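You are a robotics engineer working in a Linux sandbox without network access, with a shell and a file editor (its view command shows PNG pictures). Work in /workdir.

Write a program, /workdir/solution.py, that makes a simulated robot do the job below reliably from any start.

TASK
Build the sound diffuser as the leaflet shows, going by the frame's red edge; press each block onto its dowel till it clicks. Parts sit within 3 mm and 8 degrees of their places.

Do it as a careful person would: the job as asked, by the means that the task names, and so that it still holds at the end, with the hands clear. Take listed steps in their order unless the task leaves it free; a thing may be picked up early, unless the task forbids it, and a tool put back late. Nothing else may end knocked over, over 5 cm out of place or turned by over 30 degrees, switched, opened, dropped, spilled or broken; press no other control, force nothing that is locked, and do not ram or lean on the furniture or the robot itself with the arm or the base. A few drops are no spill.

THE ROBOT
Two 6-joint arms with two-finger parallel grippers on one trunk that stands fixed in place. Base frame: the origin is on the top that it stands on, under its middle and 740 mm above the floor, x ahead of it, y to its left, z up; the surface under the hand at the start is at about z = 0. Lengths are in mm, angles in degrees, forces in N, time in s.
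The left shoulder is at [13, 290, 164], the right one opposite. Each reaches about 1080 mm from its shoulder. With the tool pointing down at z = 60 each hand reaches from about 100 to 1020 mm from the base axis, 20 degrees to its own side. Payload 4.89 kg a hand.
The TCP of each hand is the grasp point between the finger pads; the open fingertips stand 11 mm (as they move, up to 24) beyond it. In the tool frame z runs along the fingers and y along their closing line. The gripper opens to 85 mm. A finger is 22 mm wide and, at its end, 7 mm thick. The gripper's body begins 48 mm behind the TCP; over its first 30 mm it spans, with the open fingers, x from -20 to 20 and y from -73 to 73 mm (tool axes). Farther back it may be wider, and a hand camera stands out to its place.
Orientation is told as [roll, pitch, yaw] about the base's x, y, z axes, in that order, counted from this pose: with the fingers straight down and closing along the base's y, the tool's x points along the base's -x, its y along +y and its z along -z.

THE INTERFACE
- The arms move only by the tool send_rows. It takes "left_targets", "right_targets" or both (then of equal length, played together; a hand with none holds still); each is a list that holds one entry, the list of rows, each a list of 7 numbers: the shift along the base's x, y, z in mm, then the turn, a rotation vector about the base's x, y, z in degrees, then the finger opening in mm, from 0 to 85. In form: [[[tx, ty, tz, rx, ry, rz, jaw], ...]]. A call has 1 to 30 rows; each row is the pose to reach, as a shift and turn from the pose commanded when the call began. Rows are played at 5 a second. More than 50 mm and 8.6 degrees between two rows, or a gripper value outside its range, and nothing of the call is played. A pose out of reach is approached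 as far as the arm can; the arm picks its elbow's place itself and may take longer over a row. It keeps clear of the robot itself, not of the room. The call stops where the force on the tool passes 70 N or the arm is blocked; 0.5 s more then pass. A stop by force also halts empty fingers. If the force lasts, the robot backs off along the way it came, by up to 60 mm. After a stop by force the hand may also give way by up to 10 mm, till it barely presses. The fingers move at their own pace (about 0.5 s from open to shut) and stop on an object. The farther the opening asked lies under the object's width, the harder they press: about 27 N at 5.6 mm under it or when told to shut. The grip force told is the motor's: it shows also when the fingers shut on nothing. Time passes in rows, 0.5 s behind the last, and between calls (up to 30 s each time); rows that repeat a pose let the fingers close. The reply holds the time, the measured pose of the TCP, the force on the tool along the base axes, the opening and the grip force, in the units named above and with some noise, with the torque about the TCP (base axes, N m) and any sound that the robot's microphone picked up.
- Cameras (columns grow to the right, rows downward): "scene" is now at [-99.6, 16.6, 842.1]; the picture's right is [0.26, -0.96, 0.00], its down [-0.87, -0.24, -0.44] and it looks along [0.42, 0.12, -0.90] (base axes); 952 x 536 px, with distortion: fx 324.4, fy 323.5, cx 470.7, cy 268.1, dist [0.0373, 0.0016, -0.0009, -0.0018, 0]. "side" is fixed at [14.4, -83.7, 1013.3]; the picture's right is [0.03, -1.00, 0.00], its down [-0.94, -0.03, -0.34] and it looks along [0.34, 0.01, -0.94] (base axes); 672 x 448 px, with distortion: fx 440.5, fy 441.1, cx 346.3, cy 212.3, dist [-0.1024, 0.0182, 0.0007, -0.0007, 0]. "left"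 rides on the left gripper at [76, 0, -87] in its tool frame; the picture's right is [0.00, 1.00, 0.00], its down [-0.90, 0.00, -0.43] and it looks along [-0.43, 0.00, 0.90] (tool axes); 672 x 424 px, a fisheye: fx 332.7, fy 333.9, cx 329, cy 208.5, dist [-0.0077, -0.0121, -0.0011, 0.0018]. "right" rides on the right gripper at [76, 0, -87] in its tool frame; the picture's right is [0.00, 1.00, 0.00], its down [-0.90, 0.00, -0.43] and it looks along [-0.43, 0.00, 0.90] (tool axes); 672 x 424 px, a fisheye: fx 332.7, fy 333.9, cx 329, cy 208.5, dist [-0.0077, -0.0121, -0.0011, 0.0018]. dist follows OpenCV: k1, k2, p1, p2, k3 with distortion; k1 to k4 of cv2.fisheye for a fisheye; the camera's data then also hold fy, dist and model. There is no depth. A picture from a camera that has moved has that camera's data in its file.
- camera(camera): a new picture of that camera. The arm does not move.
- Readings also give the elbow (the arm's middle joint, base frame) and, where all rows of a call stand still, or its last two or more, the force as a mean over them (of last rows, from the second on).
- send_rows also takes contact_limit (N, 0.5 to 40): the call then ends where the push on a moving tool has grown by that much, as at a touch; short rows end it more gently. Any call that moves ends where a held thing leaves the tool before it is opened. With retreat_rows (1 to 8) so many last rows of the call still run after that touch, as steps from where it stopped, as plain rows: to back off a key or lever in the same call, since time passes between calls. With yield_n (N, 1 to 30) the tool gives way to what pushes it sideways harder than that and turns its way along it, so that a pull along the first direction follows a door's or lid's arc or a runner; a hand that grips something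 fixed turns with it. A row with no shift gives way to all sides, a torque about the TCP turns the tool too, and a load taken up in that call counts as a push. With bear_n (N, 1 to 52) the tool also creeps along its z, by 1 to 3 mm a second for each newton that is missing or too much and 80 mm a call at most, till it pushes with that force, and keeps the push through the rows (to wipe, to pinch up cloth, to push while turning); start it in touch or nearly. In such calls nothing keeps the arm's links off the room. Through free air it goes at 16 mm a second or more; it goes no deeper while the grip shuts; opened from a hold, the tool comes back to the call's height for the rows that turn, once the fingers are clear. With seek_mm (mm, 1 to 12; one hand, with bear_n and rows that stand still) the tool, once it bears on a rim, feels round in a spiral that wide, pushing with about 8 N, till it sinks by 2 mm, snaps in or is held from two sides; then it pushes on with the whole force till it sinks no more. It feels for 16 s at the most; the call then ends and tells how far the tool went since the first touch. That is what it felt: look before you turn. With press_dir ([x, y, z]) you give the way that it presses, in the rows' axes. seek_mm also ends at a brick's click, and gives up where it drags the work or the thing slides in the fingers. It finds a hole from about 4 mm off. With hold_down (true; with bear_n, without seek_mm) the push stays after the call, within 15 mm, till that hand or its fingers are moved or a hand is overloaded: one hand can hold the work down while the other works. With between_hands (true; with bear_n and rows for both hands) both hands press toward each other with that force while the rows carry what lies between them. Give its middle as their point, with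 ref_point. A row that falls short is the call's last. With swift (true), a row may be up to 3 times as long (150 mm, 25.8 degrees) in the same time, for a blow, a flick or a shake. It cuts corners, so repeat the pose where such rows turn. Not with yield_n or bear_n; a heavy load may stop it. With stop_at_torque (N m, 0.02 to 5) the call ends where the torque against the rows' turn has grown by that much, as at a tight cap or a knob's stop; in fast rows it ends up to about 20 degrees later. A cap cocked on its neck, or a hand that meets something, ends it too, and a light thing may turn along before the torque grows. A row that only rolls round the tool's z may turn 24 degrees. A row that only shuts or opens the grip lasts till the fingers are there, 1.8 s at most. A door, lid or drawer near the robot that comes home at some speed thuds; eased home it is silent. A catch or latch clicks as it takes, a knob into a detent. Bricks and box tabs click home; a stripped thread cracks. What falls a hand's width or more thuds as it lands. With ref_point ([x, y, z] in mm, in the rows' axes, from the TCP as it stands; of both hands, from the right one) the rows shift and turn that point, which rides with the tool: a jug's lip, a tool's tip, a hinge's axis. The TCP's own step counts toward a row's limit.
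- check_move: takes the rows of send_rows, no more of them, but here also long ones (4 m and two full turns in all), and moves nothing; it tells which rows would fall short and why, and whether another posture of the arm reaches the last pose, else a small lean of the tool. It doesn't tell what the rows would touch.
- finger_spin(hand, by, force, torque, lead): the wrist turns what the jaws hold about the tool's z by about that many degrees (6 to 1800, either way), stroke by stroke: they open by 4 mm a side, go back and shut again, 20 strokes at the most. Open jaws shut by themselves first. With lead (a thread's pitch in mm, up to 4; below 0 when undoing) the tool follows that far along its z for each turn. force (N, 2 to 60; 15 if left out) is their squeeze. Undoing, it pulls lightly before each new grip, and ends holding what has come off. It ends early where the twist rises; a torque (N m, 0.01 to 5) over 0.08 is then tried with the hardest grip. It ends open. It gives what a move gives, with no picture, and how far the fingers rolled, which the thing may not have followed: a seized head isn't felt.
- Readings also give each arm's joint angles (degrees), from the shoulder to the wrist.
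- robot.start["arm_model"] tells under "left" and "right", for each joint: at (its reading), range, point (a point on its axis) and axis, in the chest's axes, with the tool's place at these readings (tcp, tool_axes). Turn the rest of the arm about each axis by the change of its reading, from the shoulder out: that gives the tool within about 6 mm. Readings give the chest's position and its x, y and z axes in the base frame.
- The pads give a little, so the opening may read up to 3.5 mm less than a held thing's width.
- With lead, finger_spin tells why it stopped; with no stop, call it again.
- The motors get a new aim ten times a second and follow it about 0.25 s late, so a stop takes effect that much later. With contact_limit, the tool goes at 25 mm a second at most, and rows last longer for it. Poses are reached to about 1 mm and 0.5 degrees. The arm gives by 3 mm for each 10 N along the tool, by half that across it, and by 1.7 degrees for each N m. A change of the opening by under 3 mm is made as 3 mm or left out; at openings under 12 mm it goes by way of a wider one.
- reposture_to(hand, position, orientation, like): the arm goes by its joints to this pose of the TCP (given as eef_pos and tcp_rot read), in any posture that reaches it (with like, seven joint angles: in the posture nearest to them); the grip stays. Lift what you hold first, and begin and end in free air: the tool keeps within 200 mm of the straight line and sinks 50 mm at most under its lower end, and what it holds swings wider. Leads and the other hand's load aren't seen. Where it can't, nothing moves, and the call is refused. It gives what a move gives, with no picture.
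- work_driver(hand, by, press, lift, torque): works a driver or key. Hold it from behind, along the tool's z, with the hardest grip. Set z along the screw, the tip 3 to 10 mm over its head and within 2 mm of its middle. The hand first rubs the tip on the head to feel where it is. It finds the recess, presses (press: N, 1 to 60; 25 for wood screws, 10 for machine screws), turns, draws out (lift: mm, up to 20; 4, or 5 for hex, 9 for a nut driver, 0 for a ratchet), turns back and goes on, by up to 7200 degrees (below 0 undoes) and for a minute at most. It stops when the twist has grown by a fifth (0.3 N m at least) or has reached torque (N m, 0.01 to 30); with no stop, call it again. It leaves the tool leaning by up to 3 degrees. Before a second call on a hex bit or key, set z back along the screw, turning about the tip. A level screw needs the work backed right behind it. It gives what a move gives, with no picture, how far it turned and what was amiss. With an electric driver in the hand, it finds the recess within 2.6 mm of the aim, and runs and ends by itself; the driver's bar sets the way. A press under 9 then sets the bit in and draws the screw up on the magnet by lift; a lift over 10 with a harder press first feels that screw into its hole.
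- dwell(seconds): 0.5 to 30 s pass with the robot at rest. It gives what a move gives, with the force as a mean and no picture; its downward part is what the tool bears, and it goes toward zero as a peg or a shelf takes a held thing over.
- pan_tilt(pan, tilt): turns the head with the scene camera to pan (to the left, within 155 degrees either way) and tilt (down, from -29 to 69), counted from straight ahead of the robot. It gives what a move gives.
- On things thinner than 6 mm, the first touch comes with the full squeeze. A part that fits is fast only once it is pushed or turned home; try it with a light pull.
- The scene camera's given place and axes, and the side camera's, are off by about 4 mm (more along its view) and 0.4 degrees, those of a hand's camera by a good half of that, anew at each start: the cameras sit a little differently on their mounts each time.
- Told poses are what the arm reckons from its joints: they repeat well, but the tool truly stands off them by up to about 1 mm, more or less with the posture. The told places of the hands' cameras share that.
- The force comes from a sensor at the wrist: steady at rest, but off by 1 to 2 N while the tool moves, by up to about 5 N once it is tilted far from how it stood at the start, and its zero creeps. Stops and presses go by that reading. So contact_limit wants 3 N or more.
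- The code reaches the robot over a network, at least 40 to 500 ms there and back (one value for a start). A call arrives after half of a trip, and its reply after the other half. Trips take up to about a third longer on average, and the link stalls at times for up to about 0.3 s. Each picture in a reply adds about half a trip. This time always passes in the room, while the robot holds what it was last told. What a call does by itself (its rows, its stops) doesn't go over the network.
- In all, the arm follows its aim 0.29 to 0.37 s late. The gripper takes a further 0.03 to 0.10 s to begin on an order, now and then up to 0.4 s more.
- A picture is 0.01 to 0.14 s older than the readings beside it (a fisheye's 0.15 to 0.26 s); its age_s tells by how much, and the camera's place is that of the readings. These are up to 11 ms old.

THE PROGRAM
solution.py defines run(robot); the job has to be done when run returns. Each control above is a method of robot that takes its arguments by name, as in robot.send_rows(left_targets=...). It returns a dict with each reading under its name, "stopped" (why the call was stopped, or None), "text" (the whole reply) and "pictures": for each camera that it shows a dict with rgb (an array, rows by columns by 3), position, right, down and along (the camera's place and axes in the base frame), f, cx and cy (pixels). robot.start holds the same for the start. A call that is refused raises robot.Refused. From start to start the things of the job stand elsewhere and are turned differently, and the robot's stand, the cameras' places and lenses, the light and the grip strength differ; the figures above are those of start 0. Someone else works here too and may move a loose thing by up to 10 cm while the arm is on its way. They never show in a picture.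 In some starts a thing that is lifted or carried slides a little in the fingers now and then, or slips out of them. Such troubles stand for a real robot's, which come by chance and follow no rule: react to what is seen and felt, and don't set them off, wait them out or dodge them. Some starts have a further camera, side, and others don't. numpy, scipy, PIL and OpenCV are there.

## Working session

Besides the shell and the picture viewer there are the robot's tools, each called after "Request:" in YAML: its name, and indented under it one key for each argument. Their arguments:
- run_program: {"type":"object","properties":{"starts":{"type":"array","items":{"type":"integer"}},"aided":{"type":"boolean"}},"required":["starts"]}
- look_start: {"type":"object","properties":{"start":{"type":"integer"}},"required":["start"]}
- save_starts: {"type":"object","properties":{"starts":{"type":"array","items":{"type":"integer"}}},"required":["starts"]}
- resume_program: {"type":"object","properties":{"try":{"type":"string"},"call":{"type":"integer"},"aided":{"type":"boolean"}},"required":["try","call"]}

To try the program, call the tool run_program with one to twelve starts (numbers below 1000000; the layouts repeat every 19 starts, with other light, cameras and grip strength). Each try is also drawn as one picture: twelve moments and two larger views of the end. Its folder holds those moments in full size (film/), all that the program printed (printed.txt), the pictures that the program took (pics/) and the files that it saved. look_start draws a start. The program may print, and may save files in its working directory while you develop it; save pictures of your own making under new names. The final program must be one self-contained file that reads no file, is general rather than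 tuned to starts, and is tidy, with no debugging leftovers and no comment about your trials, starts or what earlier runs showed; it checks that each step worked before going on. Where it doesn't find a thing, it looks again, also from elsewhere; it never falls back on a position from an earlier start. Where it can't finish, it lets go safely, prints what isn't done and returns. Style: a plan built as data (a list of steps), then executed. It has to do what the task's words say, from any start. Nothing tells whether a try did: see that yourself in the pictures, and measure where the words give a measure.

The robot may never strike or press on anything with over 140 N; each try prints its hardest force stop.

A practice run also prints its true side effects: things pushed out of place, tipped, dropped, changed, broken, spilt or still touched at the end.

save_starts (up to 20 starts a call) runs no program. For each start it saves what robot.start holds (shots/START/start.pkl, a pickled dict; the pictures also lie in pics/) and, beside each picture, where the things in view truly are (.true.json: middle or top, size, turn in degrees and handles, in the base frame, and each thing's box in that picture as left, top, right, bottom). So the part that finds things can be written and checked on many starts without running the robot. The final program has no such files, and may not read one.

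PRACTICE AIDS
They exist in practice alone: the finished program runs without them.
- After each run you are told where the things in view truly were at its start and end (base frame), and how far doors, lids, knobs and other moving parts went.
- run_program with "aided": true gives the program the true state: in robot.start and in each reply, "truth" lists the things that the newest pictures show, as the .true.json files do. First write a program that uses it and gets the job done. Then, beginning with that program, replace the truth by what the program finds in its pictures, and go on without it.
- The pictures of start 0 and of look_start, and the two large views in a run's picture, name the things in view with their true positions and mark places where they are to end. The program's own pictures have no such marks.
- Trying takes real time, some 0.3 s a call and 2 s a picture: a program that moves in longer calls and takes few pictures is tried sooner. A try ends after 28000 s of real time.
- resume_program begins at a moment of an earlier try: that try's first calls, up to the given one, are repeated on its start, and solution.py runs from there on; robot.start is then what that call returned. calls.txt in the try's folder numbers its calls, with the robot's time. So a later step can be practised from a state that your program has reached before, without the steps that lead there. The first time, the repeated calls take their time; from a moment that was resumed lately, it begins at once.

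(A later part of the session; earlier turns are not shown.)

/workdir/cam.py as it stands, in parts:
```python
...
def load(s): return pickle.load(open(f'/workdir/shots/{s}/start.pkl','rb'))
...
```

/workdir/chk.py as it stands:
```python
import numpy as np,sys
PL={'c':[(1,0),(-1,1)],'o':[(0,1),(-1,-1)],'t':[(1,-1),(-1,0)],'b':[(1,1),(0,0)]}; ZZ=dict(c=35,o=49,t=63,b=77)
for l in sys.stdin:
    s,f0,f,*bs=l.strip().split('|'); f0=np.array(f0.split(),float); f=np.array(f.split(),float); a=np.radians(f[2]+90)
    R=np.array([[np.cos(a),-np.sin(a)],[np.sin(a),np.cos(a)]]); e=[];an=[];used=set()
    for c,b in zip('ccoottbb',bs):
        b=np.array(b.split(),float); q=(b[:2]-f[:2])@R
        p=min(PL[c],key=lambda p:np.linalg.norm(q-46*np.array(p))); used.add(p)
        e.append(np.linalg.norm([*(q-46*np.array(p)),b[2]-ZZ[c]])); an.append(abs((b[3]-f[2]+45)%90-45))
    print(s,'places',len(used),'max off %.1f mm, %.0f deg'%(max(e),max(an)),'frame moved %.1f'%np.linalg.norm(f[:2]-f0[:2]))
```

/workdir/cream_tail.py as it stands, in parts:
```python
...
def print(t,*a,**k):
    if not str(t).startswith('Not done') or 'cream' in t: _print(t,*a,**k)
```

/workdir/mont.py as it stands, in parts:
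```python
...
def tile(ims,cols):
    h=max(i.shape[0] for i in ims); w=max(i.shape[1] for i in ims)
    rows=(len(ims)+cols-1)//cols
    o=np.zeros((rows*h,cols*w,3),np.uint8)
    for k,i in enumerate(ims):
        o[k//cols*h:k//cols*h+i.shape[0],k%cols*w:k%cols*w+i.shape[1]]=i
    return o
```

View /workdir/runs/024_start104/film.png

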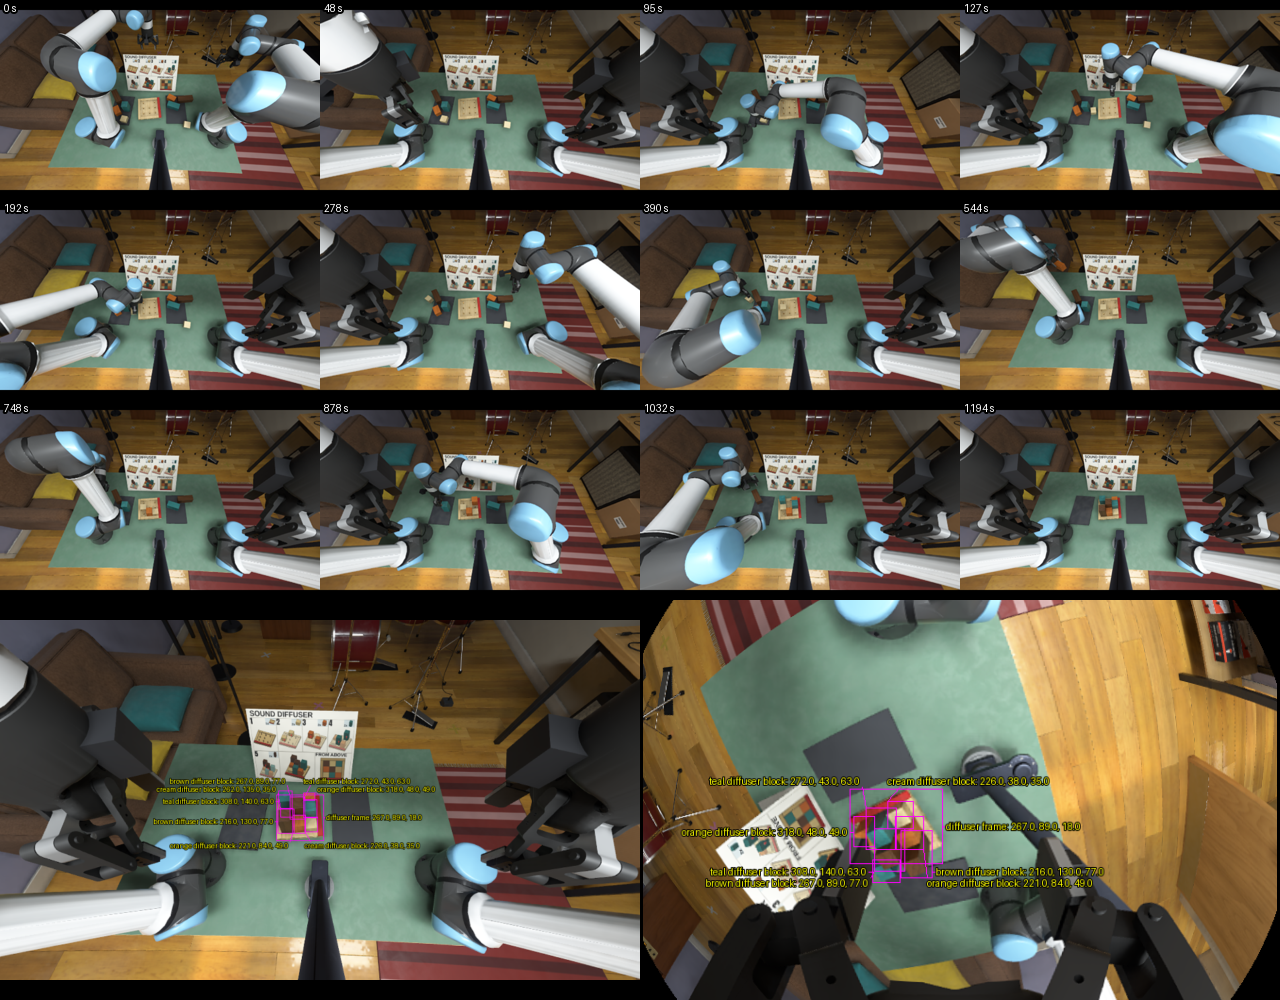

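Request:
run_program:
  starts: [110,111,112,113,114,115,116,117,118]

```text
start 110: the program ran to its end; ended at 740 s after 286 calls; force stops 0; side effects: none; picture: runs/025_start110/film.png
truly, at the start (base frame, mm): diffuser frame middle [296.0, 47.0, 18.0], turned -92.0 degrees; cream diffuser block middle [198.0, 211.0, 28.0], turned -130.0 degrees; cream diffuser block middle [214.0, -139.0, 28.0], turned -99.0 degrees; orange diffuser block middle [393.0, 241.0, 31.0], turned 165.0 degrees; orange diffuser block middle [220.0, -241.0, 31.0], turned 86.0 degrees; teal diffuser block middle [304.0, 208.0, 56.0], turned -85.0 degrees; teal diffuser block middle [333.0, -118.0, 31.0], turned 116.0 degrees; brown diffuser block middle [341.0, 319.0, 31.0], turned 69.0 degrees; brown diffuser block middle [384.0, -237.0, 31.0], turned 169.0 degrees; diffuser leaflet middle [566.0, 48.0, 133.0], turned -93.0 degrees; second block board middle [299.0, -188.0, 4.0], turned -94.0 degrees; first block board middle [299.0, 251.0, 4.0], turned -89.0 degrees
truly, at the end (base frame, mm): diffuser frame middle [296.0, 47.0, 18.0], turned -92.0 degrees; cream diffuser block middle [342.0, 46.0, 35.0], turned -92.0 degrees; cream diffuser block middle [251.0, 95.0, 35.0], turned 88.0 degrees; orange diffuser block middle [297.0, 93.0, 49.0], turned -1.0 degrees; orange diffuser block middle [248.0, 2.0, 49.0], turned -2.0 degrees; teal diffuser block middle [340.0, 0.0, 63.0], turned -92.0 degrees; teal diffuser block middle [249.0, 48.0, 63.0], turned 178.0 degrees; brown diffuser block middle [296.0, 47.0, 77.0], turned -92.0 degrees; brown diffuser block middle [343.0, 92.0, 77.0], turned 89.0 degrees

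start 111: the program ran to its end; ended at 720 s after 323 calls; force stops 0; side effects: none; picture: runs/025_start111/film.png
truly, at the start (base frame, mm): diffuser frame middle [271.0, 52.0, 18.0], turned -6.0 degrees; cream diffuser block middle [364.0, 209.0, 28.0], turned -31.0 degrees; cream diffuser block middle [202.0, -107.0, 28.0], turned 31.0 degrees; orange diffuser block middle [277.0, 311.0, 31.0], turned 72.0 degrees; orange diffuser block middle [195.0, -198.0, 31.0], turned -79.0 degrees; teal diffuser block middle [295.0, 236.0, 56.0], turned -86.0 degrees; teal diffuser block middle [319.0, -105.0, 31.0], turned 119.0 degrees; brown diffuser block middle [344.0, 307.0, 31.0], turned 87.0 degrees; brown diffuser block middle [388.0, -235.0, 31.0], turned -81.0 degrees; diffuser leaflet middle [569.0, 123.0, 133.0], turned -94.0 degrees; second block board middle [288.0, -169.0, 4.0], turned -82.0 degrees; first block board middle [290.0, 279.0, 4.0], turned -90.0 degrees
truly, at the end (base frame, mm): diffuser frame middle [271.0, 51.0, 18.0], turned -6.0 degrees; cream diffuser block middle [276.0, 97.0, 35.0], turned 84.0 degrees; cream diffuser block middle [221.0, 10.0, 35.0], turned 175.0 degrees; orange diffuser block middle [313.0, 1.0, 49.0], turned -6.0 degrees; orange diffuser block middle [225.0, 56.0, 49.0], turned 175.0 degrees; teal diffuser block middle [322.0, 93.0, 63.0], turned -96.0 degrees; teal diffuser block middle [267.0, 5.0, 63.0], turned -96.0 degrees; brown diffuser block middle [271.0, 51.0, 77.0], turned -4.0 degrees; brown diffuser block middle [230.0, 102.0, 77.0], turned -6.0 degrees

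start 112: the program ran to its end; ended at 683 s after 314 calls; force stops 0; side effects: none; picture: runs/025_start112/film.png
truly, at the start (base frame, mm): diffuser frame middle [321.0, 0.0, 18.0], turned 108.0 degrees; cream diffuser block middle [300.0, 260.0, 28.0], turned 168.0 degrees; cream diffuser block middle [327.0, -311.0, 27.0], turned -142.0 degrees; orange diffuser block middle [193.0, 270.0, 31.0], turned 94.0 degrees; orange diffuser block middle [213.0, -258.0, 31.0], turned -149.0 degrees; teal diffuser block middle [309.0, 179.0, 56.0], turned -89.0 degrees; teal diffuser block middle [347.0, -220.0, 31.0], turned -87.0 degrees; brown diffuser block middle [378.0, 261.0, 70.0], turned -100.0 degrees; brown diffuser block middle [415.0, -247.0, 31.0], turned -70.0 degrees; diffuser leaflet middle [570.0, -10.0, 133.0], turned -90.0 degrees; second block board middle [330.0, -225.0, 4.0], turned -90.0 degrees; first block board middle [306.0, 222.0, 4.0], turned -93.0 degrees
truly, at the end (base frame, mm): diffuser frame middle [321.0, 0.0, 18.0], turned 108.0 degrees; cream diffuser block middle [379.0, -30.0, 35.0], turned 108.0 degrees; cream diffuser block middle [277.0, -14.0, 35.0], turned -162.0 degrees; orange diffuser block middle [335.0, -44.0, 49.0], turned -162.0 degrees; orange diffuser block middle [351.0, 58.0, 49.0], turned 18.0 degrees; teal diffuser block middle [263.0, 30.0, 63.0], turned 18.0 degrees; teal diffuser block middle [365.0, 14.0, 63.0], turned 18.0 degrees; brown diffuser block middle [291.0, -58.0, 77.0], turned 108.0 degrees; brown diffuser block middle [321.0, 0.0, 77.0], turned 18.0 degrees

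start 113: the program ran to its end; ended at 722 s after 331 calls; force stops 0; side effects: none; picture: runs/025_start113/film.png
truly, at the start (base frame, mm): diffuser frame middle [332.0, 70.0, 18.0], turned -90.0 degrees; cream diffuser block middle [188.0, 225.0, 27.0], turned 106.0 degrees; cream diffuser block middle [213.0, -254.0, 28.0], turned -20.0 degrees; orange diffuser block middle [228.0, 328.0, 31.0], turned -103.0 degrees; orange diffuser block middle [404.0, -232.0, 31.0], turned 54.0 degrees; teal diffuser block middle [326.0, 217.0, 56.0], turned -88.0 degrees; teal diffuser block middle [299.0, -213.0, 31.0], turned 152.0 degrees; brown diffuser block middle [328.0, 293.0, 31.0], turned 151.0 degrees; brown diffuser block middle [394.0, -111.0, 31.0], turned 83.0 degrees; diffuser leaflet middle [570.0, 50.0, 133.0], turned -92.0 degrees; first block board middle [323.0, 261.0, 4.0], turned -92.0 degrees; second block board middle [309.0, -189.0, 4.0], turned -91.0 degrees
truly, at the end (base frame, mm): diffuser frame middle [332.0, 70.0, 18.0], turned -90.0 degrees; cream diffuser block middle [378.0, 70.0, 35.0], turned 90.0 degrees; cream diffuser block middle [286.0, 116.0, 35.0], turned -90.0 degrees; orange diffuser block middle [332.0, 116.0, 49.0], turned 90.0 degrees; orange diffuser block middle [285.0, 24.0, 49.0], turned -90.0 degrees; teal diffuser block middle [378.0, 24.0, 63.0], turned -90.0 degrees; teal diffuser block middle [286.0, 70.0, 63.0], turned 179.0 degrees; brown diffuser block middle [332.0, 70.0, 77.0], turned 0.0 degrees; brown diffuser block middle [378.0, 116.0, 77.0], turned 0.0 degrees

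start 114: the program ran to its end; ended at 936 s after 405 calls; force stops 2, the hardest at 105 N; side effects: none; picture: runs/025_start114/film.png
truly, at the start (base frame, mm): diffuser frame middle [325.0, 40.0, 18.0], turned -98.0 degrees; cream diffuser block middle [234.0, 213.0, 28.0], turned -99.0 degrees; cream diffuser block middle [242.0, -132.0, 28.0], turned -95.0 degrees; orange diffuser block middle [233.0, 311.0, 31.0], turned 4.0 degrees; orange diffuser block middle [394.0, -143.0, 31.0], turned 33.0 degrees; teal diffuser block middle [327.0, 212.0, 56.0], turned -87.0 degrees; teal diffuser block middle [319.0, -198.0, 31.0], turned -100.0 degrees; brown diffuser block middle [370.0, 294.0, 31.0], turned 120.0 degrees; brown diffuser block middle [400.0, -218.0, 70.0], turned -94.0 degrees; diffuser leaflet middle [580.0, 55.0, 133.0], turned -89.0 degrees
truly, at the end (base frame, mm): diffuser frame middle [325.0, 40.0, 18.0], turned -99.0 degrees; cream diffuser block middle [370.0, 32.0, 35.0], turned -99.0 degrees; cream diffuser block middle [286.0, 92.0, 35.0], turned 81.0 degrees; orange diffuser block middle [272.0, 1.0, 49.0], turned 81.0 degrees; orange diffuser block middle [332.0, 85.0, 49.0], turned -9.0 degrees; teal diffuser block middle [363.0, -13.0, 63.0], turned -99.0 degrees; teal diffuser block middle [279.0, 47.0, 63.0], turned 171.0 degrees; brown diffuser block middle [325.0, 40.0, 77.0], turned 81.0 degrees; brown diffuser block middle [378.0, 78.0, 77.0], turned 82.0 degrees
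The orange block for (0, 1): the right hand was stopped in row 6 (right hand): the held thing left the tool; the commanded pose is now the measured one.
The orange block for (0, 1): the left hand was stopped in row 4 (left hand): the held thing left the tool; the commanded pose is now the measured one.
The brown block for (0, 0): the left hand was stopped in row 22 (left hand): the force on the tool passed its limit at 105 N (the readings are from after the stop); the commanded pose is now the measured one.
The brown block for (0, 0): the left hand was stopped in row 5 (left hand): the held thing left the tool; the commanded pose is now the measured one.

start 115: the program ran to its end; ended at 677 s after 302 calls; force stops 0; side effects: none; picture: runs/025_start115/film.png
truly, at the start (base frame, mm): diffuser frame middle [304.0, 37.0, 18.0], turned -92.0 degrees; cream diffuser block middle [355.0, 189.0, 27.0], turned -56.0 degrees; cream diffuser block middle [250.0, -100.0, 28.0], turned -10.0 degrees; orange diffuser block middle [251.0, 320.0, 31.0], turned -1.0 degrees; orange diffuser block middle [202.0, -212.0, 31.0], turned 89.0 degrees; teal diffuser block middle [272.0, 245.0, 56.0], turned -94.0 degrees; teal diffuser block middle [352.0, -109.0, 31.0], turned 64.0 degrees; brown diffuser block middle [368.0, 284.0, 31.0], turned 69.0 degrees; brown diffuser block middle [399.0, -183.0, 31.0], turned 0.0 degrees; diffuser leaflet middle [570.0, 40.0, 133.0], turned -90.0 degrees
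truly, at the end (base frame, mm): diffuser frame middle [303.0, 38.0, 18.0], turned -92.0 degrees; cream diffuser block middle [350.0, 36.0, 35.0], turned -2.0 degrees; cream diffuser block middle [259.0, 86.0, 35.0], turned 178.0 degrees; orange diffuser block middle [256.0, -7.0, 49.0], turned -92.0 degrees; orange diffuser block middle [305.0, 84.0, 49.0], turned 88.0 degrees; teal diffuser block middle [348.0, -10.0, 63.0], turned -92.0 degrees; teal diffuser block middle [257.0, 39.0, 63.0], turned -2.0 degrees; brown diffuser block middle [303.0, 38.0, 77.0], turned -2.0 degrees; brown diffuser block middle [351.0, 83.0, 77.0], turned 88.0 degrees

start 116: the program ran to its end; ended at 1658 s after 627 calls; force stops 0; side effects: none; picture: runs/025_start116/film.png
truly, at the start (base frame, mm): diffuser frame middle [222.0, 94.0, 18.0], turned -95.0 degrees; cream diffuser block middle [136.0, 263.0, 26.0], turned 74.0 degrees; cream diffuser block middle [145.0, -71.0, 25.0], turned 85.0 degrees; orange diffuser block middle [231.0, 339.0, 31.0], turned 13.0 degrees; orange diffuser block middle [153.0, -200.0, 31.0], turned -120.0 degrees; teal diffuser block middle [274.0, 255.0, 56.0], turned -89.0 degrees; teal diffuser block middle [263.0, -59.0, 31.0], turned 136.0 degrees; brown diffuser block middle [327.0, 363.0, 31.0], turned 101.0 degrees; brown diffuser block middle [352.0, -157.0, 31.0], turned -175.0 degrees; diffuser leaflet middle [532.0, 107.0, 133.0], turned -90.0 degrees; second block board middle [279.0, -130.0, 4.0], turned -94.0 degrees
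truly, at the end (base frame, mm): diffuser frame middle [221.0, 95.0, 18.0], turned -94.0 degrees; cream diffuser block middle [267.0, 91.0, 35.0], turned -4.0 degrees; cream diffuser block middle [179.0, 144.0, 35.0], turned 85.0 degrees; orange diffuser block middle [172.0, 52.0, 49.0], turned -94.0 degrees; orange diffuser block middle [225.0, 141.0, 49.0], turned -5.0 degrees; teal diffuser block middle [264.0, 45.0, 63.0], turned -5.0 degrees; teal diffuser block middle [175.0, 98.0, 63.0], turned -95.0 degrees; brown diffuser block middle [271.0, 137.0, 77.0], turned 86.0 degrees; brown diffuser block middle [221.0, 95.0, 77.0], turned -94.0 degrees
The cream block for (-1, 1): the cream block has moved.
The orange block for (0, 1): the left hand was stopped in row 11 (left hand): the held thing left the tool; the commanded pose is now the measured one.
The orange block for (0, 1): the orange block is not where it was.
The orange block for (0, 1): the orange block is not where it was.
The orange block for (0, 1): the left hand was stopped in row 7 (left hand): the held thing left the tool; the commanded pose is now the measured one.
The orange block for (0, 1): the right hand was stopped in row 6 (right hand): the held thing left the tool; the commanded pose is now the measured one.
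The brown block for (0, 0): the left hand was stopped in row 4 (left hand): the held thing left the tool; the commanded pose is now the measured one.
The brown block for (0, 0): the left hand was stopped in row 7 (left hand): the held thing left the tool; the commanded pose is now the measured one.

start 117: the program ran to its end; ended at 674 s after 314 calls; force stops 0; side effects: none; picture: runs/025_start117/film.png
truly, at the start (base frame, mm): diffuser frame middle [246.0, 46.0, 18.0], turned 72.0 degrees; cream diffuser block middle [219.0, 212.0, 28.0], turned -54.0 degrees; cream diffuser block middle [397.0, -160.0, 28.0], turned -10.0 degrees; orange diffuser block middle [195.0, 319.0, 29.0], turned 180.0 degrees; orange diffuser block middle [207.0, -224.0, 31.0], turned 170.0 degrees; teal diffuser block middle [335.0, 212.0, 56.0], turned -86.0 degrees; teal diffuser block middle [328.0, -134.0, 56.0], turned -79.0 degrees; brown diffuser block middle [315.0, 324.0, 31.0], turned 136.0 degrees; brown diffuser block middle [365.0, -263.0, 30.0], turned -86.0 degrees; diffuser leaflet middle [580.0, 22.0, 133.0], turned -88.0 degrees; first block board middle [330.0, 255.0, 4.0], turned -90.0 degrees; second block board middle [326.0, -178.0, 4.0], turned -86.0 degrees
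truly, at the end (base frame, mm): diffuser frame middle [245.0, 46.0, 18.0], turned 71.0 degrees; cream diffuser block middle [201.0, 61.0, 35.0], turned 161.0 degrees; cream diffuser block middle [274.0, -13.0, 35.0], turned 162.0 degrees; orange diffuser block middle [230.0, 2.0, 49.0], turned 161.0 degrees; orange diffuser block middle [304.0, 75.0, 49.0], turned -18.0 degrees; teal diffuser block middle [289.0, 31.0, 63.0], turned 161.0 degrees; teal diffuser block middle [216.0, 104.0, 63.0], turned -18.0 degrees; brown diffuser block middle [186.0, 17.0, 77.0], turned -109.0 degrees; brown diffuser block middle [245.0, 46.0, 77.0], turned -19.0 degrees

start 118: the program ran to its end; ended at 768 s after 333 calls; force stops 0; side effects: none; picture: runs/025_start118/film.png
truly, at the start (base frame, mm): diffuser frame middle [193.0, 82.0, 18.0], turned -93.0 degrees; cream diffuser block middle [179.0, 296.0, 28.0], turned -106.0 degrees; cream diffuser block middle [352.0, -83.0, 28.0], turned -17.0 degrees; orange diffuser block middle [172.0, 367.0, 31.0], turned -136.0 degrees; orange diffuser block middle [206.0, -214.0, 29.0], turned -99.0 degrees; teal diffuser block middle [271.0, 284.0, 56.0], turned -94.0 degrees; teal diffuser block middle [241.0, -93.0, 31.0], turned -135.0 degrees; brown diffuser block middle [317.0, 349.0, 31.0], turned 125.0 degrees; brown diffuser block middle [369.0, -200.0, 31.0], turned -28.0 degrees; diffuser leaflet middle [530.0, 103.0, 133.0], turned -89.0 degrees
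truly, at the end (base frame, mm): diffuser frame middle [193.0, 81.0, 18.0], turned -93.0 degrees; cream diffuser block middle [239.0, 78.0, 35.0], turned 177.0 degrees; cream diffuser block middle [149.0, 130.0, 35.0], turned 177.0 degrees; orange diffuser block middle [144.0, 38.0, 49.0], turned -93.0 degrees; orange diffuser block middle [196.0, 127.0, 49.0], turned -94.0 degrees; teal diffuser block middle [236.0, 32.0, 63.0], turned 86.0 degrees; teal diffuser block middle [147.0, 84.0, 63.0], turned 177.0 degrees; brown diffuser block middle [242.0, 125.0, 77.0], turned 177.0 degrees; brown diffuser block middle [193.0, 81.0, 77.0], turned 177.0 degrees
```

```bash
cd /workdir && python3 - <<'E'
import cv2
im=cv2.imread('runs/022_start7/pics/389_scene.png')
a=cv2.imread('start0/pics/000_left.png'); print(a.shape)
import glob
print(sorted(glob.glob('runs/024_start109/pics/*.png'))[:14], glob.glob('runs/024_start109/film/*'))
E
ls v | head -60
```

```text
(424, 672, 3)
['runs/024_start109/pics/000_left.png', 'runs/024_start109/pics/000_right.png', 'runs/024_start109/pics/000_scene.png', 'runs/024_start109/pics/000_side.png', 'runs/024_start109/pics/009_left.png', 'runs/024_start109/pics/012_left.png', 'runs/024_start109/pics/014_left.png', 'runs/024_start109/pics/017_left.png', 'runs/024_start109/pics/019_left.png', 'runs/024_start109/pics/022_left.png', 'runs/024_start109/pics/029_right.png', 'runs/024_start109/pics/032_right.png', 'runs/024_start109/pics/034_right.png', 'runs/024_start109/pics/037_right.png'] ['runs/024_start109/film/06_229s.png', 'runs/024_start109/film/04_139s.png', 'runs/024_start109/film/02_63s.png', 'runs/024_start109/film/10_592s.png', 'runs/024_start109/film/11_730s.png', 'runs/024_start109/film/01_34s.png', 'runs/024_start109/film/00_0s.png',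 'runs/024_start109/film/09_472s.png', 'runs/024_start109/film/08_360s.png', 'runs/024_start109/film/05_178s.png', 'runs/024_start109/film/03_108s.png', 'runs/024_start109/film/07_288s.png']
a.png
b.png
c.png
d.png
d15.txt
d4.txt
fit0.pkl
fit1.pkl
fit10.pkl
fit11.pkl
fit12.pkl
fit13.pkl
fit14.pkl
fit15.pkl
fit16.pkl
fit17.pkl
fit18.pkl
fit2.pkl
fit3.pkl
fit4.pkl
fit5.pkl
fit6.pkl
fit7.pkl
fit8.pkl
fit9.pkl
guard.pkl
ih.pkl
m41.png
m76.png
o1
o2
scene0.pkl
scene1.pkl
scene10.pkl
scene11.pkl
scene12.pkl
scene13.pkl
scene14.pkl
scene15.pkl
scene16.pkl
scene17.pkl
scene18.pkl
scene2.pkl
scene3.pkl
scene4.pkl
scene5.pkl
scene6.pkl
scene7.pkl
scene8.pkl
scene9.pkl
tone_013_start14.npy
tone_013_start17.npy
tone_013_start23.npy
tone_013_start24.npy
tone_013_start9.npy
```

```bash
cd /workdir && python3 chk.py <<'E'
110|296 47|296 47 -92|342 46 35 -92|251 95 35 88|297 93 49 -1|248 2 49 -2|340 0 63 -92|249 48 63 178|296 47 77 -92|343 92 77 89
111|271 52|271 51 -6|276 97 35 84|221 10 35 175|313 1 49 -6|225 56 49 175|322 93 63 -96|267 5 63 -96|271 51 77 -4|230 102 77 -6
112|321 0|321 0 108|379 -30 35 108|277 -14 35 -162|335 -44 49 -162|351 58 49 18|263 30 63 18|365 14 63 18|291 -58 77 108|321 0 77 18
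113|332 70|332 70 -90|378 70 35 90|286 116 35 -90|332 116 49 90|285 24 49 -90|378 24 63 -90|286 70 63 179|332 70 77 0|378 116 77 0
114|325 40|325 40 -99|370 32 35 -99|286 92 35 81|272 1 49 81|332 85 49 -9|363 -13 63 -99|279 47 63 171|325 40 77 81|378 78 77 82
115|304 37|303 38 -92|350 36 35 -2|259 86 35 178|256 -7 49 -92|305 84 49 88|348 -10 63 -92|257 39 63 -2|303 38 77 -2|351 83 77 88
116|222 94|221 95 -94|267 91 35 -4|179 144 35 85|172 52 49 -94|225 141 49 -5|264 45 63 -5|175 98 63 -95|271 137 77 86|221 95 77 -94
117|246 46|245 46 71|201 61 35 161|274 -13 35 162|230 2 49 161|304 75 49 -18|289 31 63 161|216 104 63 -18|186 17 77 -109|245 46 77 -19
118|193 82|193 81 -93|239 78 35 177|149 130 35 177|144 38 49 -93|196 127 49 -94|236 32 63 86|147 84 63 177|242 125 77 177|193 81 77 177
E
cp solution.py v/solution_v1.py; tail -95 runs/025_start114/calls.txt | awk '{printf "%s:%s:%s  ",$1,$2,substr($4,1,3)}'; echo; ls runs/025_start114/pics | grep png | tail -32 | tr '\n' ' '; ls runs/025_start114/film
```

```text
110 places 8 max off 1.2 mm, 1 deg frame moved 0.0
111 places 8 max off 1.2 mm, 2 deg frame moved 1.0
112 places 8 max off 0.5 mm, 0 deg frame moved 0.0
113 places 8 max off 1.0 mm, 1 deg frame moved 0.0
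114 places 8 max off 1.0 mm, 1 deg frame moved 0.0
115 places 8 max off 1.1 mm, 0 deg frame moved 1.4
116 places 8 max off 1.1 mm, 1 deg frame moved 1.4
117 places 8 max off 0.7 mm, 1 deg frame moved 1.0
118 places 8 max off 0.8 mm, 1 deg frame moved 1.0
311:713.2:sen  312:714.3:sen  313:715.7:sen  314:718.5:sen  315:722.7:sen  316:722.9:cam  317:727.1:sen  318:727.2:cam  319:731.4:sen  320:731.6:cam  321:734.6:sen  322:734.7:cam  323:739.4:sen  324:739.6:cam  325:744.2:sen  326:744.4:cam  327:750.5:sen  328:752.0:sen  329:757.2:sen  330:758.8:sen  331:759.0:cam  332:763.2:sen  333:763.3:cam  334:767.5:sen  335:767.7:cam  336:770.7:sen  337:770.8:cam  338:775.4:sen  339:775.5:cam  340:780.2:sen  341:780.3:cam  342:789.7:sen  343:791.3:sen  344:796.1:sen  345:796.3:cam  346:798.0:sen  347:801.8:sen  348:803.2:sen  349:804.7:sen  350:806.1:sen  351:808.4:sen  352:813.5:sen  353:813.6:cam  354:817.9:sen  355:818.0:cam  356:822.2:sen  357:822.3:cam  358:825.3:sen  359:825.4:cam  360:830.0:sen  361:830.2:cam  362:834.8:sen  363:834.9:cam  364:841.1:sen  365:842.7:sen  366:847.9:sen  367:849.5:sen  368:849.7:cam  369:853.9:sen  370:854.0:cam  371:858.2:sen  372:858.4:cam  373:861.4:sen  374:861.5:cam  375:866.1:sen  376:866.2:cam  377:870.9:sen  378:871.0:cam  379:879.8:sen  380:881.4:sen  381:886.5:sen  382:886.7:cam  383:888.5:sen  384:892.3:sen  385:894.0:sen  386:896.0:sen  387:896.1:cam  388:900.8:sen  389:901.0:cam  390:903.1:sen  391:904.9:sen  392:906.5:sen  393:908.5:sen  394:910.1:sen  395:911.9:sen  396:913.5:sen  397:915.5:sen  398:916.9:sen  399:919.7:sen  400:923.2:sen  401:924.5:sen  402:926.3:sen  403:928.5:sen  404:934.3:sen  405:935.5:sen  
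328_left.png 344_left.png 347_left.png 352_left.png 362_left.png 364_left.png 366_left.png 368_left.png 370_left.png 372_left.png 378_right.png 380_right.png 382_right.png 384_right.png 386_right.png 388_right.png 392_left.png 401_left.png 403_left.png 405_left.png 407_left.png 409_left.png 411_left.png 417_right.png 419_right.png 421_right.png 423_right.png 425_right.png 427_right.png 432_left.png 437_left.png 439_left.png 00_0s.png
01_47s.png
02_77s.png
03_124s.png
04_161s.png
05_232s.png
06_295s.png
07_410s.png
08_517s.png
09_718s.png
10_841s.png
11_936s.png
```

View /workdir/runs/025_start114/film.png

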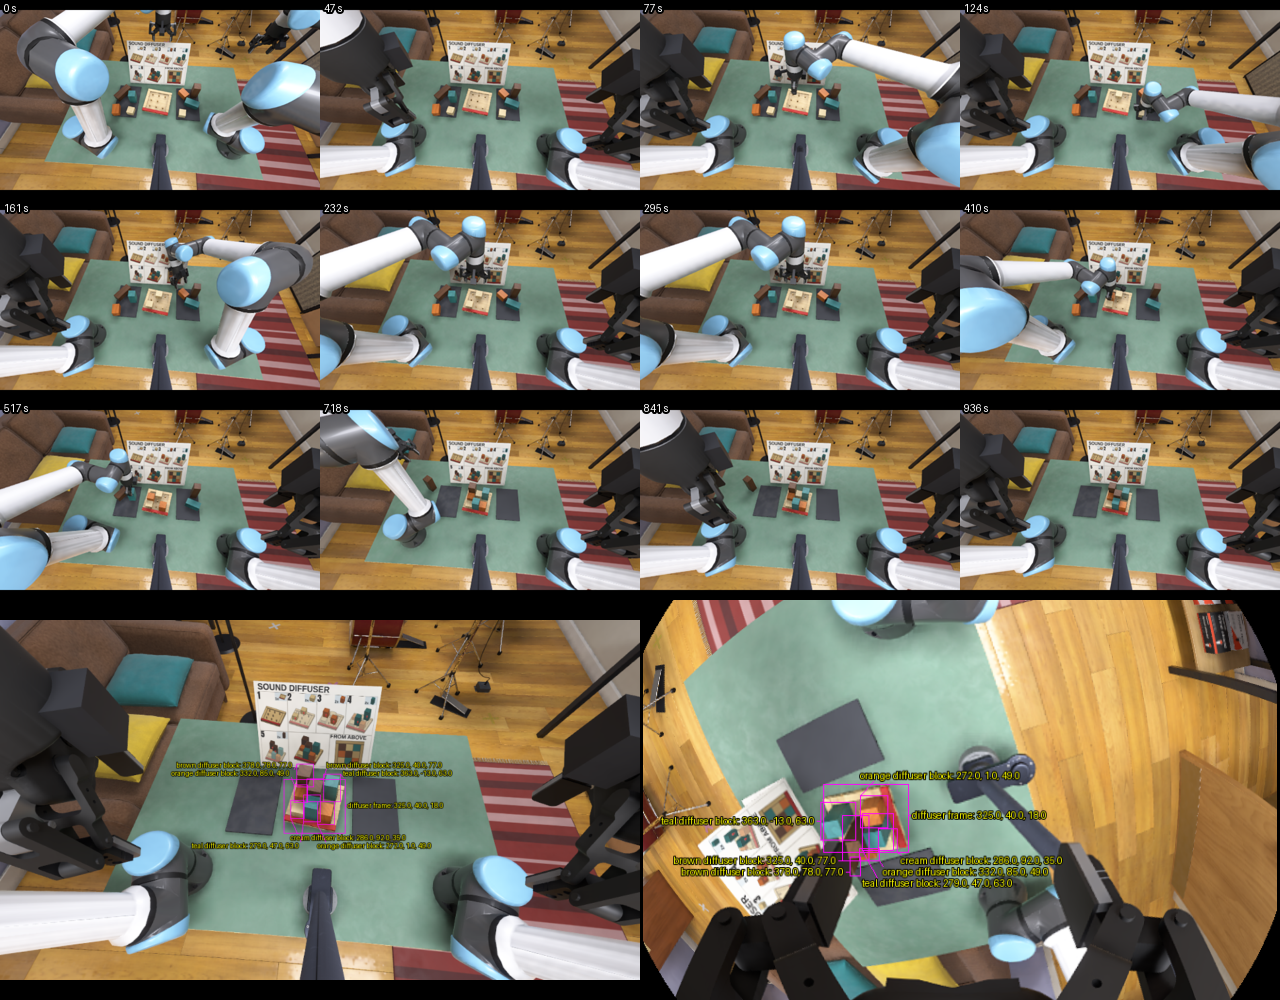

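```bash
cd /workdir && sed -n 282,316p runs/025_start114/calls.txt | awk '{printf "%s:%s:%s  ",$1,$2,substr($4,1,3)}'; echo; ls runs/025_start114/pics | grep png | tail -36 | head -10 | tr '\n' ' '; cat mont.py; python3 - <<'E'
import json,glob,numpy as np
for f in sorted(glob.glob('runs/025_start114/pics/3[1-6]*.json')):
    c=json.load(open(f)); print(f[-14:],c['position'],c['along'])
E
```

```text
282:646.2:sen  283:648.2:sen  284:648.4:cam  285:651.5:sen  286:653.5:sen  287:655.1:sen  288:657.1:sen  289:658.5:sen  290:661.3:sen  291:663.7:sen  292:665.1:sen  293:666.9:sen  294:668.5:sen  295:671.0:sen  296:673.4:sen  297:675.4:sen  298:681.1:sen  299:681.3:cam  300:689.0:sen  301:690.8:sen  302:691.2:cam  303:692.9:sen  304:696.5:sen  305:697.9:sen  306:699.9:sen  307:700.1:cam  308:705.7:sen  309:707.9:sen  310:709.5:sen  311:713.2:sen  312:714.3:sen  313:715.7:sen  314:718.5:sen  315:722.7:sen  316:722.9:cam  
303_left.png 307_left.png 319_left.png 324_left.png 328_left.png 344_left.png 347_left.png 352_left.png 362_left.png 364_left.png import cv2,numpy as np,sys
def tile(ims,cols):
    h=max(i.shape[0] for i in ims); w=max(i.shape[1] for i in ims)
    rows=(len(ims)+cols-1)//cols
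    o=np.zeros((rows*h,cols*w,3),np.uint8)
    for k,i in enumerate(ims):
        o[k//cols*h:k//cols*h+i.shape[0],k%cols*w:k%cols*w+i.shape[1]]=i
    return o
/319_left.json [475.1, -224.2, 292.7] [-0.429, 0.0291, -0.9029]
/324_left.json [475.9, -224.9, 256.6] [-0.4296, 0.0372, -0.9023]
/328_left.json [302.6, 87.7, 347.1] [0.4287, -0.0655, -0.9011]
/344_left.json [509.2, 199.8, 170.2] [-0.3846, 0.6663, -0.6389]
/347_left.json [289.3, 347.1, 177.9] [0.5375, -0.358, -0.7634]
/352_left.json [304.5, 337.8, 143.1] [0.5429, -0.3579, -0.7597]
/362_left.json [300.0, 208.8, 386.9] [-0.0011, 0.424, -0.9056]
/364_left.json [203.8, 283.8, 416.6] [0.4315, 0.0008, -0.9022]
/366_left.json [299.3, 359.7, 386.7] [0.0031, -0.4267, -0.9044]
/368_left.json [299.2, 124.8, 337.2] [0.0038, -0.4282, -0.9037]
```

```bash
cd /workdir && python3 - <<'E'
from mont import *
r='runs/025_start114/pics/'
cv2.imwrite('v/a.png',tile([cv2.imread(r+f'{n}_left.png') for n in (344,347,352,364)],2))
E
cat > solution.py <<'E'
import numpy as np
def run(robot):
    s=robot.start
    print(s['text'][:1500])
    print({k:v for k,v in s.items() if k.startswith('left')})
    robot.camera(camera='scene'); robot.camera(camera='left'); robot.camera(camera='right')
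E
```

```text
(no output)
```

View /workdir/v/a.png

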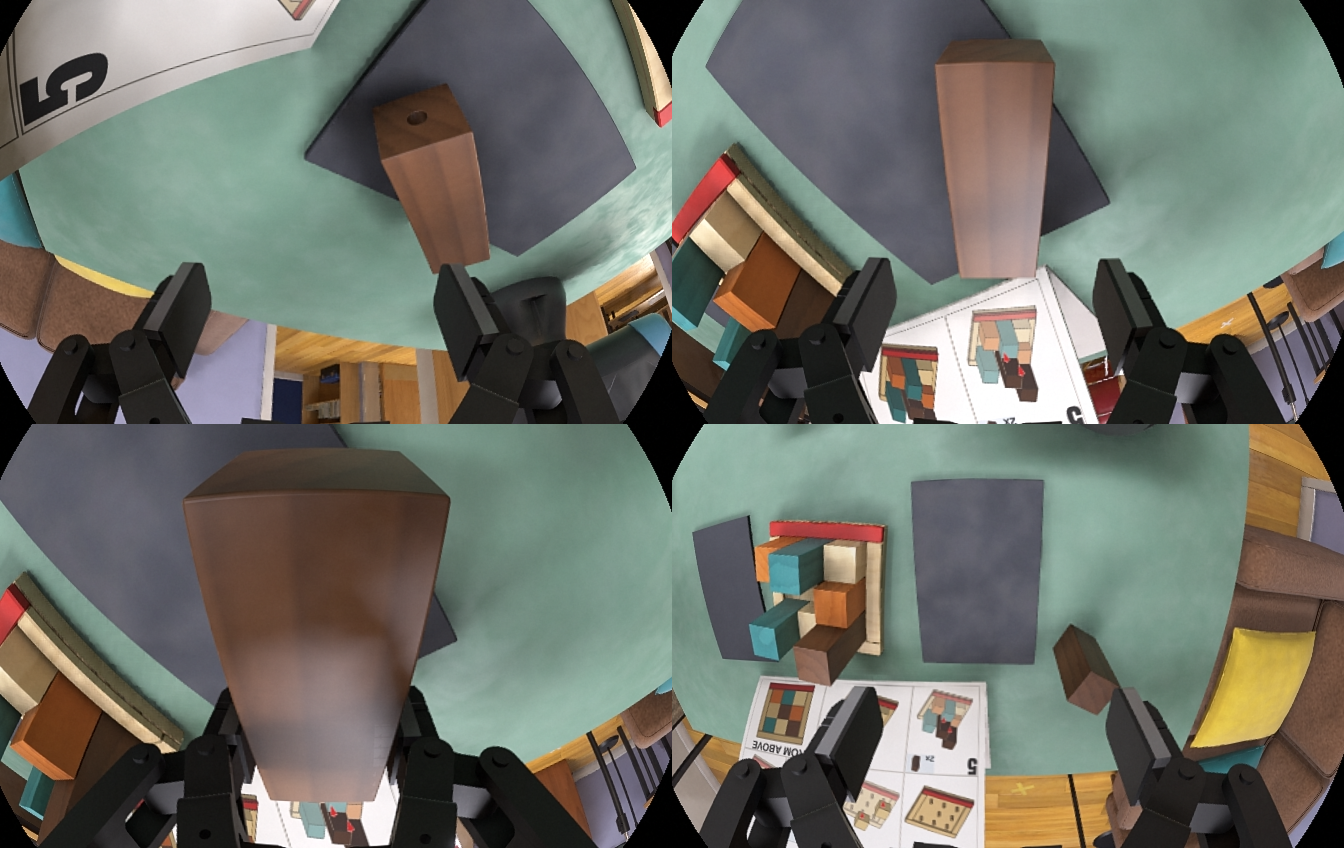

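Request:
resume_program:
  try: "025_start114"
  call: 308

```text
start 114: the program ran to its end; ended at 706 s after 3 calls; force stops 1, the hardest at 105 N; side effects: df brown0 is still touched; picture: runs/026_start114/film.png
truly, at the start (base frame, mm): diffuser frame middle [325.0, 40.0, 18.0], turned -98.0 degrees; cream diffuser block middle [234.0, 213.0, 28.0], turned -99.0 degrees; cream diffuser block middle [242.0, -132.0, 28.0], turned -95.0 degrees; orange diffuser block middle [233.0, 311.0, 31.0], turned 4.0 degrees; orange diffuser block middle [394.0, -143.0, 31.0], turned 33.0 degrees; teal diffuser block middle [327.0, 212.0, 56.0], turned -87.0 degrees; teal diffuser block middle [319.0, -198.0, 31.0], turned -100.0 degrees; brown diffuser block middle [370.0, 294.0, 31.0], turned 120.0 degrees; brown diffuser block middle [400.0, -218.0, 70.0], turned -94.0 degrees; diffuser leaflet middle [580.0, 55.0, 133.0], turned -89.0 degrees
truly, at the end (base frame, mm): diffuser frame middle [325.0, 40.0, 18.0], turned -99.0 degrees; cream diffuser block middle [370.0, 33.0, 35.0], turned -99.0 degrees; cream diffuser block middle [286.0, 92.0, 35.0], turned 81.0 degrees; orange diffuser block middle [272.0, 1.0, 49.0], turned 81.0 degrees; orange diffuser block middle [332.0, 85.0, 49.0], turned -9.0 degrees; teal diffuser block middle [363.0, -13.0, 63.0], turned -99.0 degrees; teal diffuser block middle [279.0, 47.0, 63.0], turned 171.0 degrees; brown diffuser block middle [329.0, 438.0, 65.0], turned 40.0 degrees; brown diffuser block middle [378.0, 78.0, 77.0], turned 82.0 degrees; first block board middle [323.0, 255.0, 4.0], turned -91.0 degrees
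time_s: 705.7
left_eef_pos: [334.8, 444.6, 105.8]
left_tcp_rot: [0.2, 73.9, 40.0]
left_contact_force: [-3.6, 3.4, -2.0]
left_moment: [-0.25, 0.12, 0.66]
left_finger_gap: 44.8
left_grasp_force: 36.8
left_joint angles: [-37.0, 23.5, 0.0, 113.1, 62.7, 87.2, 0.9]
left_elbow: [199.9, 515.9, 553.9]
right_eef_pos: [0.5, -192.6, 616.2]
right_tcp_rot: [0.4, -0.1, 70.0]
right_contact_force: [-0.6, 0.1, 0.8]
right_moment: [0.0, -0.08, -0.01]
right_finger_gap: 70.0
right_grasp_force: 0.0
right_joint angles: [69.4, -22.1, 0.0, 62.1, 40.0, 89.6, -0.6]
right_elbow: [-3.1, -567.0, 557.8]
left joints allow a turn about the tool's z of: [170.0, -170.0]
chest position: [0.1, 0.2, 164.0]
chest axes: [[1.0, 0.0, 0.0001], [0.0, 1.0, 0.0001], [-0.0001, -0.0001, 1.0]]
head pan, tilt: [4.1, 62.0]
stops so far: 1, the hardest at 105 N
stopped in row 22 (left hand): the force on the tool passed its limit at 105 N (the readings are from after the stop); the commanded pose is now the measured one
{'left_eef_pos': [334.8, 444.6, 105.8], 'left_tcp_rot': [0.2, 73.9, 40.0], 'left_contact_force': [-3.6, 3.4, -2.0], 'left_moment': [-0.25, 0.12, 0.66], 'left_finger_gap': 44.8, 'left_grasp_force': 36.8, 'left_joint angles': [-37.0, 23.5, 0.0, 113.1, 62.7, 87.2, 0.9], 'left_elbow': [199.9, 515.9, 553.9], "left joints allow a turn about the tool's z of": [170.0, -170.0]}
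```

```bash
cd /workdir && ls runs/026_start114/pics; python3 - <<'E'
from mont import *
import glob,json
fs=sorted(glob.glob('runs/026_start114/pics/*.png'))
ims=[cv2.imread('runs/025_start114/pics/352_left.png')]+[cv2.imread(f) for f in fs if 'left' in f][-1:]+[cv2.imread(f)[:424,140:812] for f in fs if 'scene' in f][-1:]+[cv2.imread('runs/025_start114/pics/347_left.png')]
cv2.imwrite('v/a.png',tile(ims,2))
print(json.load(open('runs/025_start114/pics/352_left.json')))
E
```

```text
355_scene.json
355_scene.png
356_left.json
356_left.png
357_right.json
357_right.png
{'position': [304.5, 337.8, 143.1], 'right': [0.5614, 0.8275, 0.0114], 'down': [0.6245, -0.4327, 0.6502], 'along': [0.5429, -0.3579, -0.7597], 'f': 332.7, 'cx': 329.0, 'cy': 208.5, 'fy': 333.9, 'dist': [-0.0077, -0.0121, -0.0011, 0.0018], 'model': 'fisheye', 'age_s': 0.25}
```

View /workdir/v/a.png

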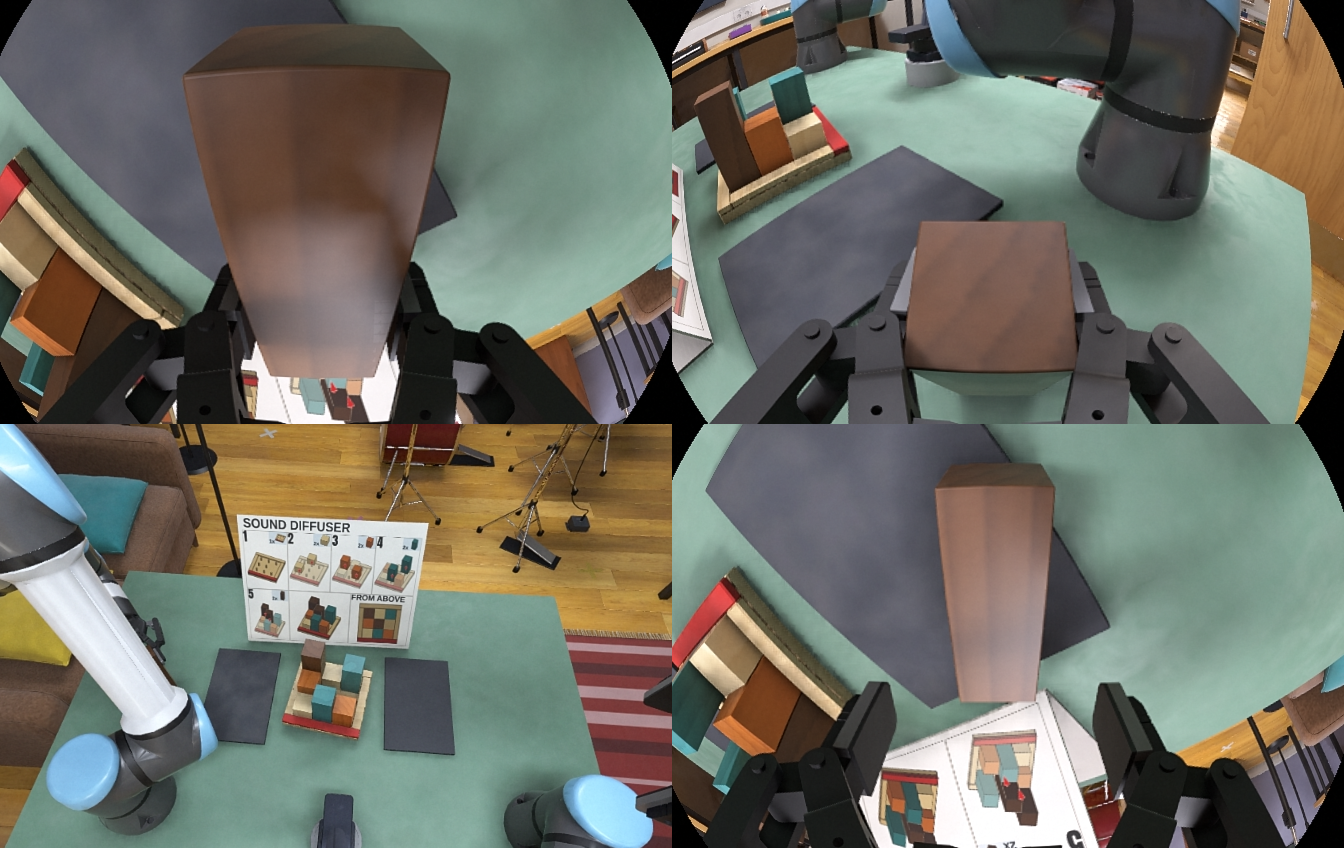

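```bash
cd /workdir && python3 - <<'E'
import json,glob,numpy as np,os
run='runs/025_start116'
calls=[l.split() for l in open(run+'/calls.txt')]
cams=[(int(c[0]),c[1]) for c in calls if c[3]=='camera']
fs=[f for f in sorted(glob.glob(run+'/pics/*.json'),key=lambda f:int(os.path.basename(f).split('_')[0])) if not os.path.basename(f).startswith('000') and 'true' not in f]
print(len(cams),len(fs)); out=[]
for (n,t),f in zip(cams,fs):
    c=json.load(open(f)); p=np.round(c['position']).astype(int)
    out.append('.' if p[2]>325 and abs(c['along'][2]+.903)<.006 and (abs(p[0]-300)<4 or abs(p[0]-204)<4 or abs(p[0]-224)<4) else f'\n{n} {t} {os.path.basename(f)[:-5]} {p} ')
print(''.join(out[:118]))
E
```

```text
184 184
............
35 103.3 049_right [ 70 190 195] 
40 113.9 055_right [ 86 190 162] 
42 118.7 058_right [191  96 195] 
55 150.6 075_right [221 -79 197] ............
88 245.0 116_right [  82 -196  200] 
93 255.4 122_right [  79 -196  164] 
95 261.4 124_right [174  69 207] 
107 288.2 138_right [440 267 161] 
109 294.7 140_right [240 -45 130] 
112 337.1 144_left [ 189 -131  201] 
117 347.7 149_left [ 188 -134  167] 
119 353.4 152_left [ 143 -239  159] 
122 358.9 155_left [ 143 -239  124] 
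126 373.1 160_left [ 270 -286  202] 
131 383.1 165_left [ 222 -268  187] 
134 392.2 168_left [ 338 -308   79] 
137 397.5 172_left [ 338 -308   44] 
141 409.1 176_left [ 286 -290  229] 
146 419.4 182_left [ 285 -289  191] ............
180 518.1 219_right [ 290 -126  204] ............
211 600.7 253_left [ 292 -148  175] ............
243 690.7 287_left [277 -19 249] 
248 701.0 293_left [274  18 224] 
250 706.2 295_left [ 192 -141  115] 
253 711.4 298_left [ 193 -141   82] 
257 721.7 302_left [ 141 -278  229] 
262 732.1 307_left [ 141 -275  192] ............
294 820.1 342_right [ 180 -197  236] ............
330 919.1 380_left [ 313 -127  236] 
335 929.4 385_left [ 312 -129  200] 
338 942.2 388_left [150 146 235] 
354 978.4 405_left [417 180 131] 
357 989.5 408_left [293 432 203] 
359 993.3 410_left [297 423 209] 
```

```bash
cd /workdir && ls runs/025_start116/pics | grep png | sed -n 52,92p | tr '\n' ' '; python3 - <<'E'
from mont import *
import glob
r='runs/025_start116/pics/'
g=lambda n: cv2.imread(glob.glob(r+f'{n}_*.png')[0])
cv2.imwrite('v/a.png',tile([g(n) for n in (182,219,253,287,293,295)],2))
E
```

```text
197_left.png 199_left.png 205_right.png 207_right.png 209_right.png 211_right.png 214_right.png 216_right.png 219_right.png 224_right.png 226_right.png 228_right.png 230_right.png 232_right.png 234_right.png 240_left.png 242_left.png 244_left.png 246_left.png 248_left.png 251_left.png 253_left.png 256_left.png 258_left.png 260_left.png 262_left.png 265_left.png 267_left.png 272_right.png 274_right.png 276_right.png 279_right.png 281_right.png 283_right.png 287_left.png 293_left.png 295_left.png 298_left.png 302_left.png 307_left.png 313_left.png 
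```

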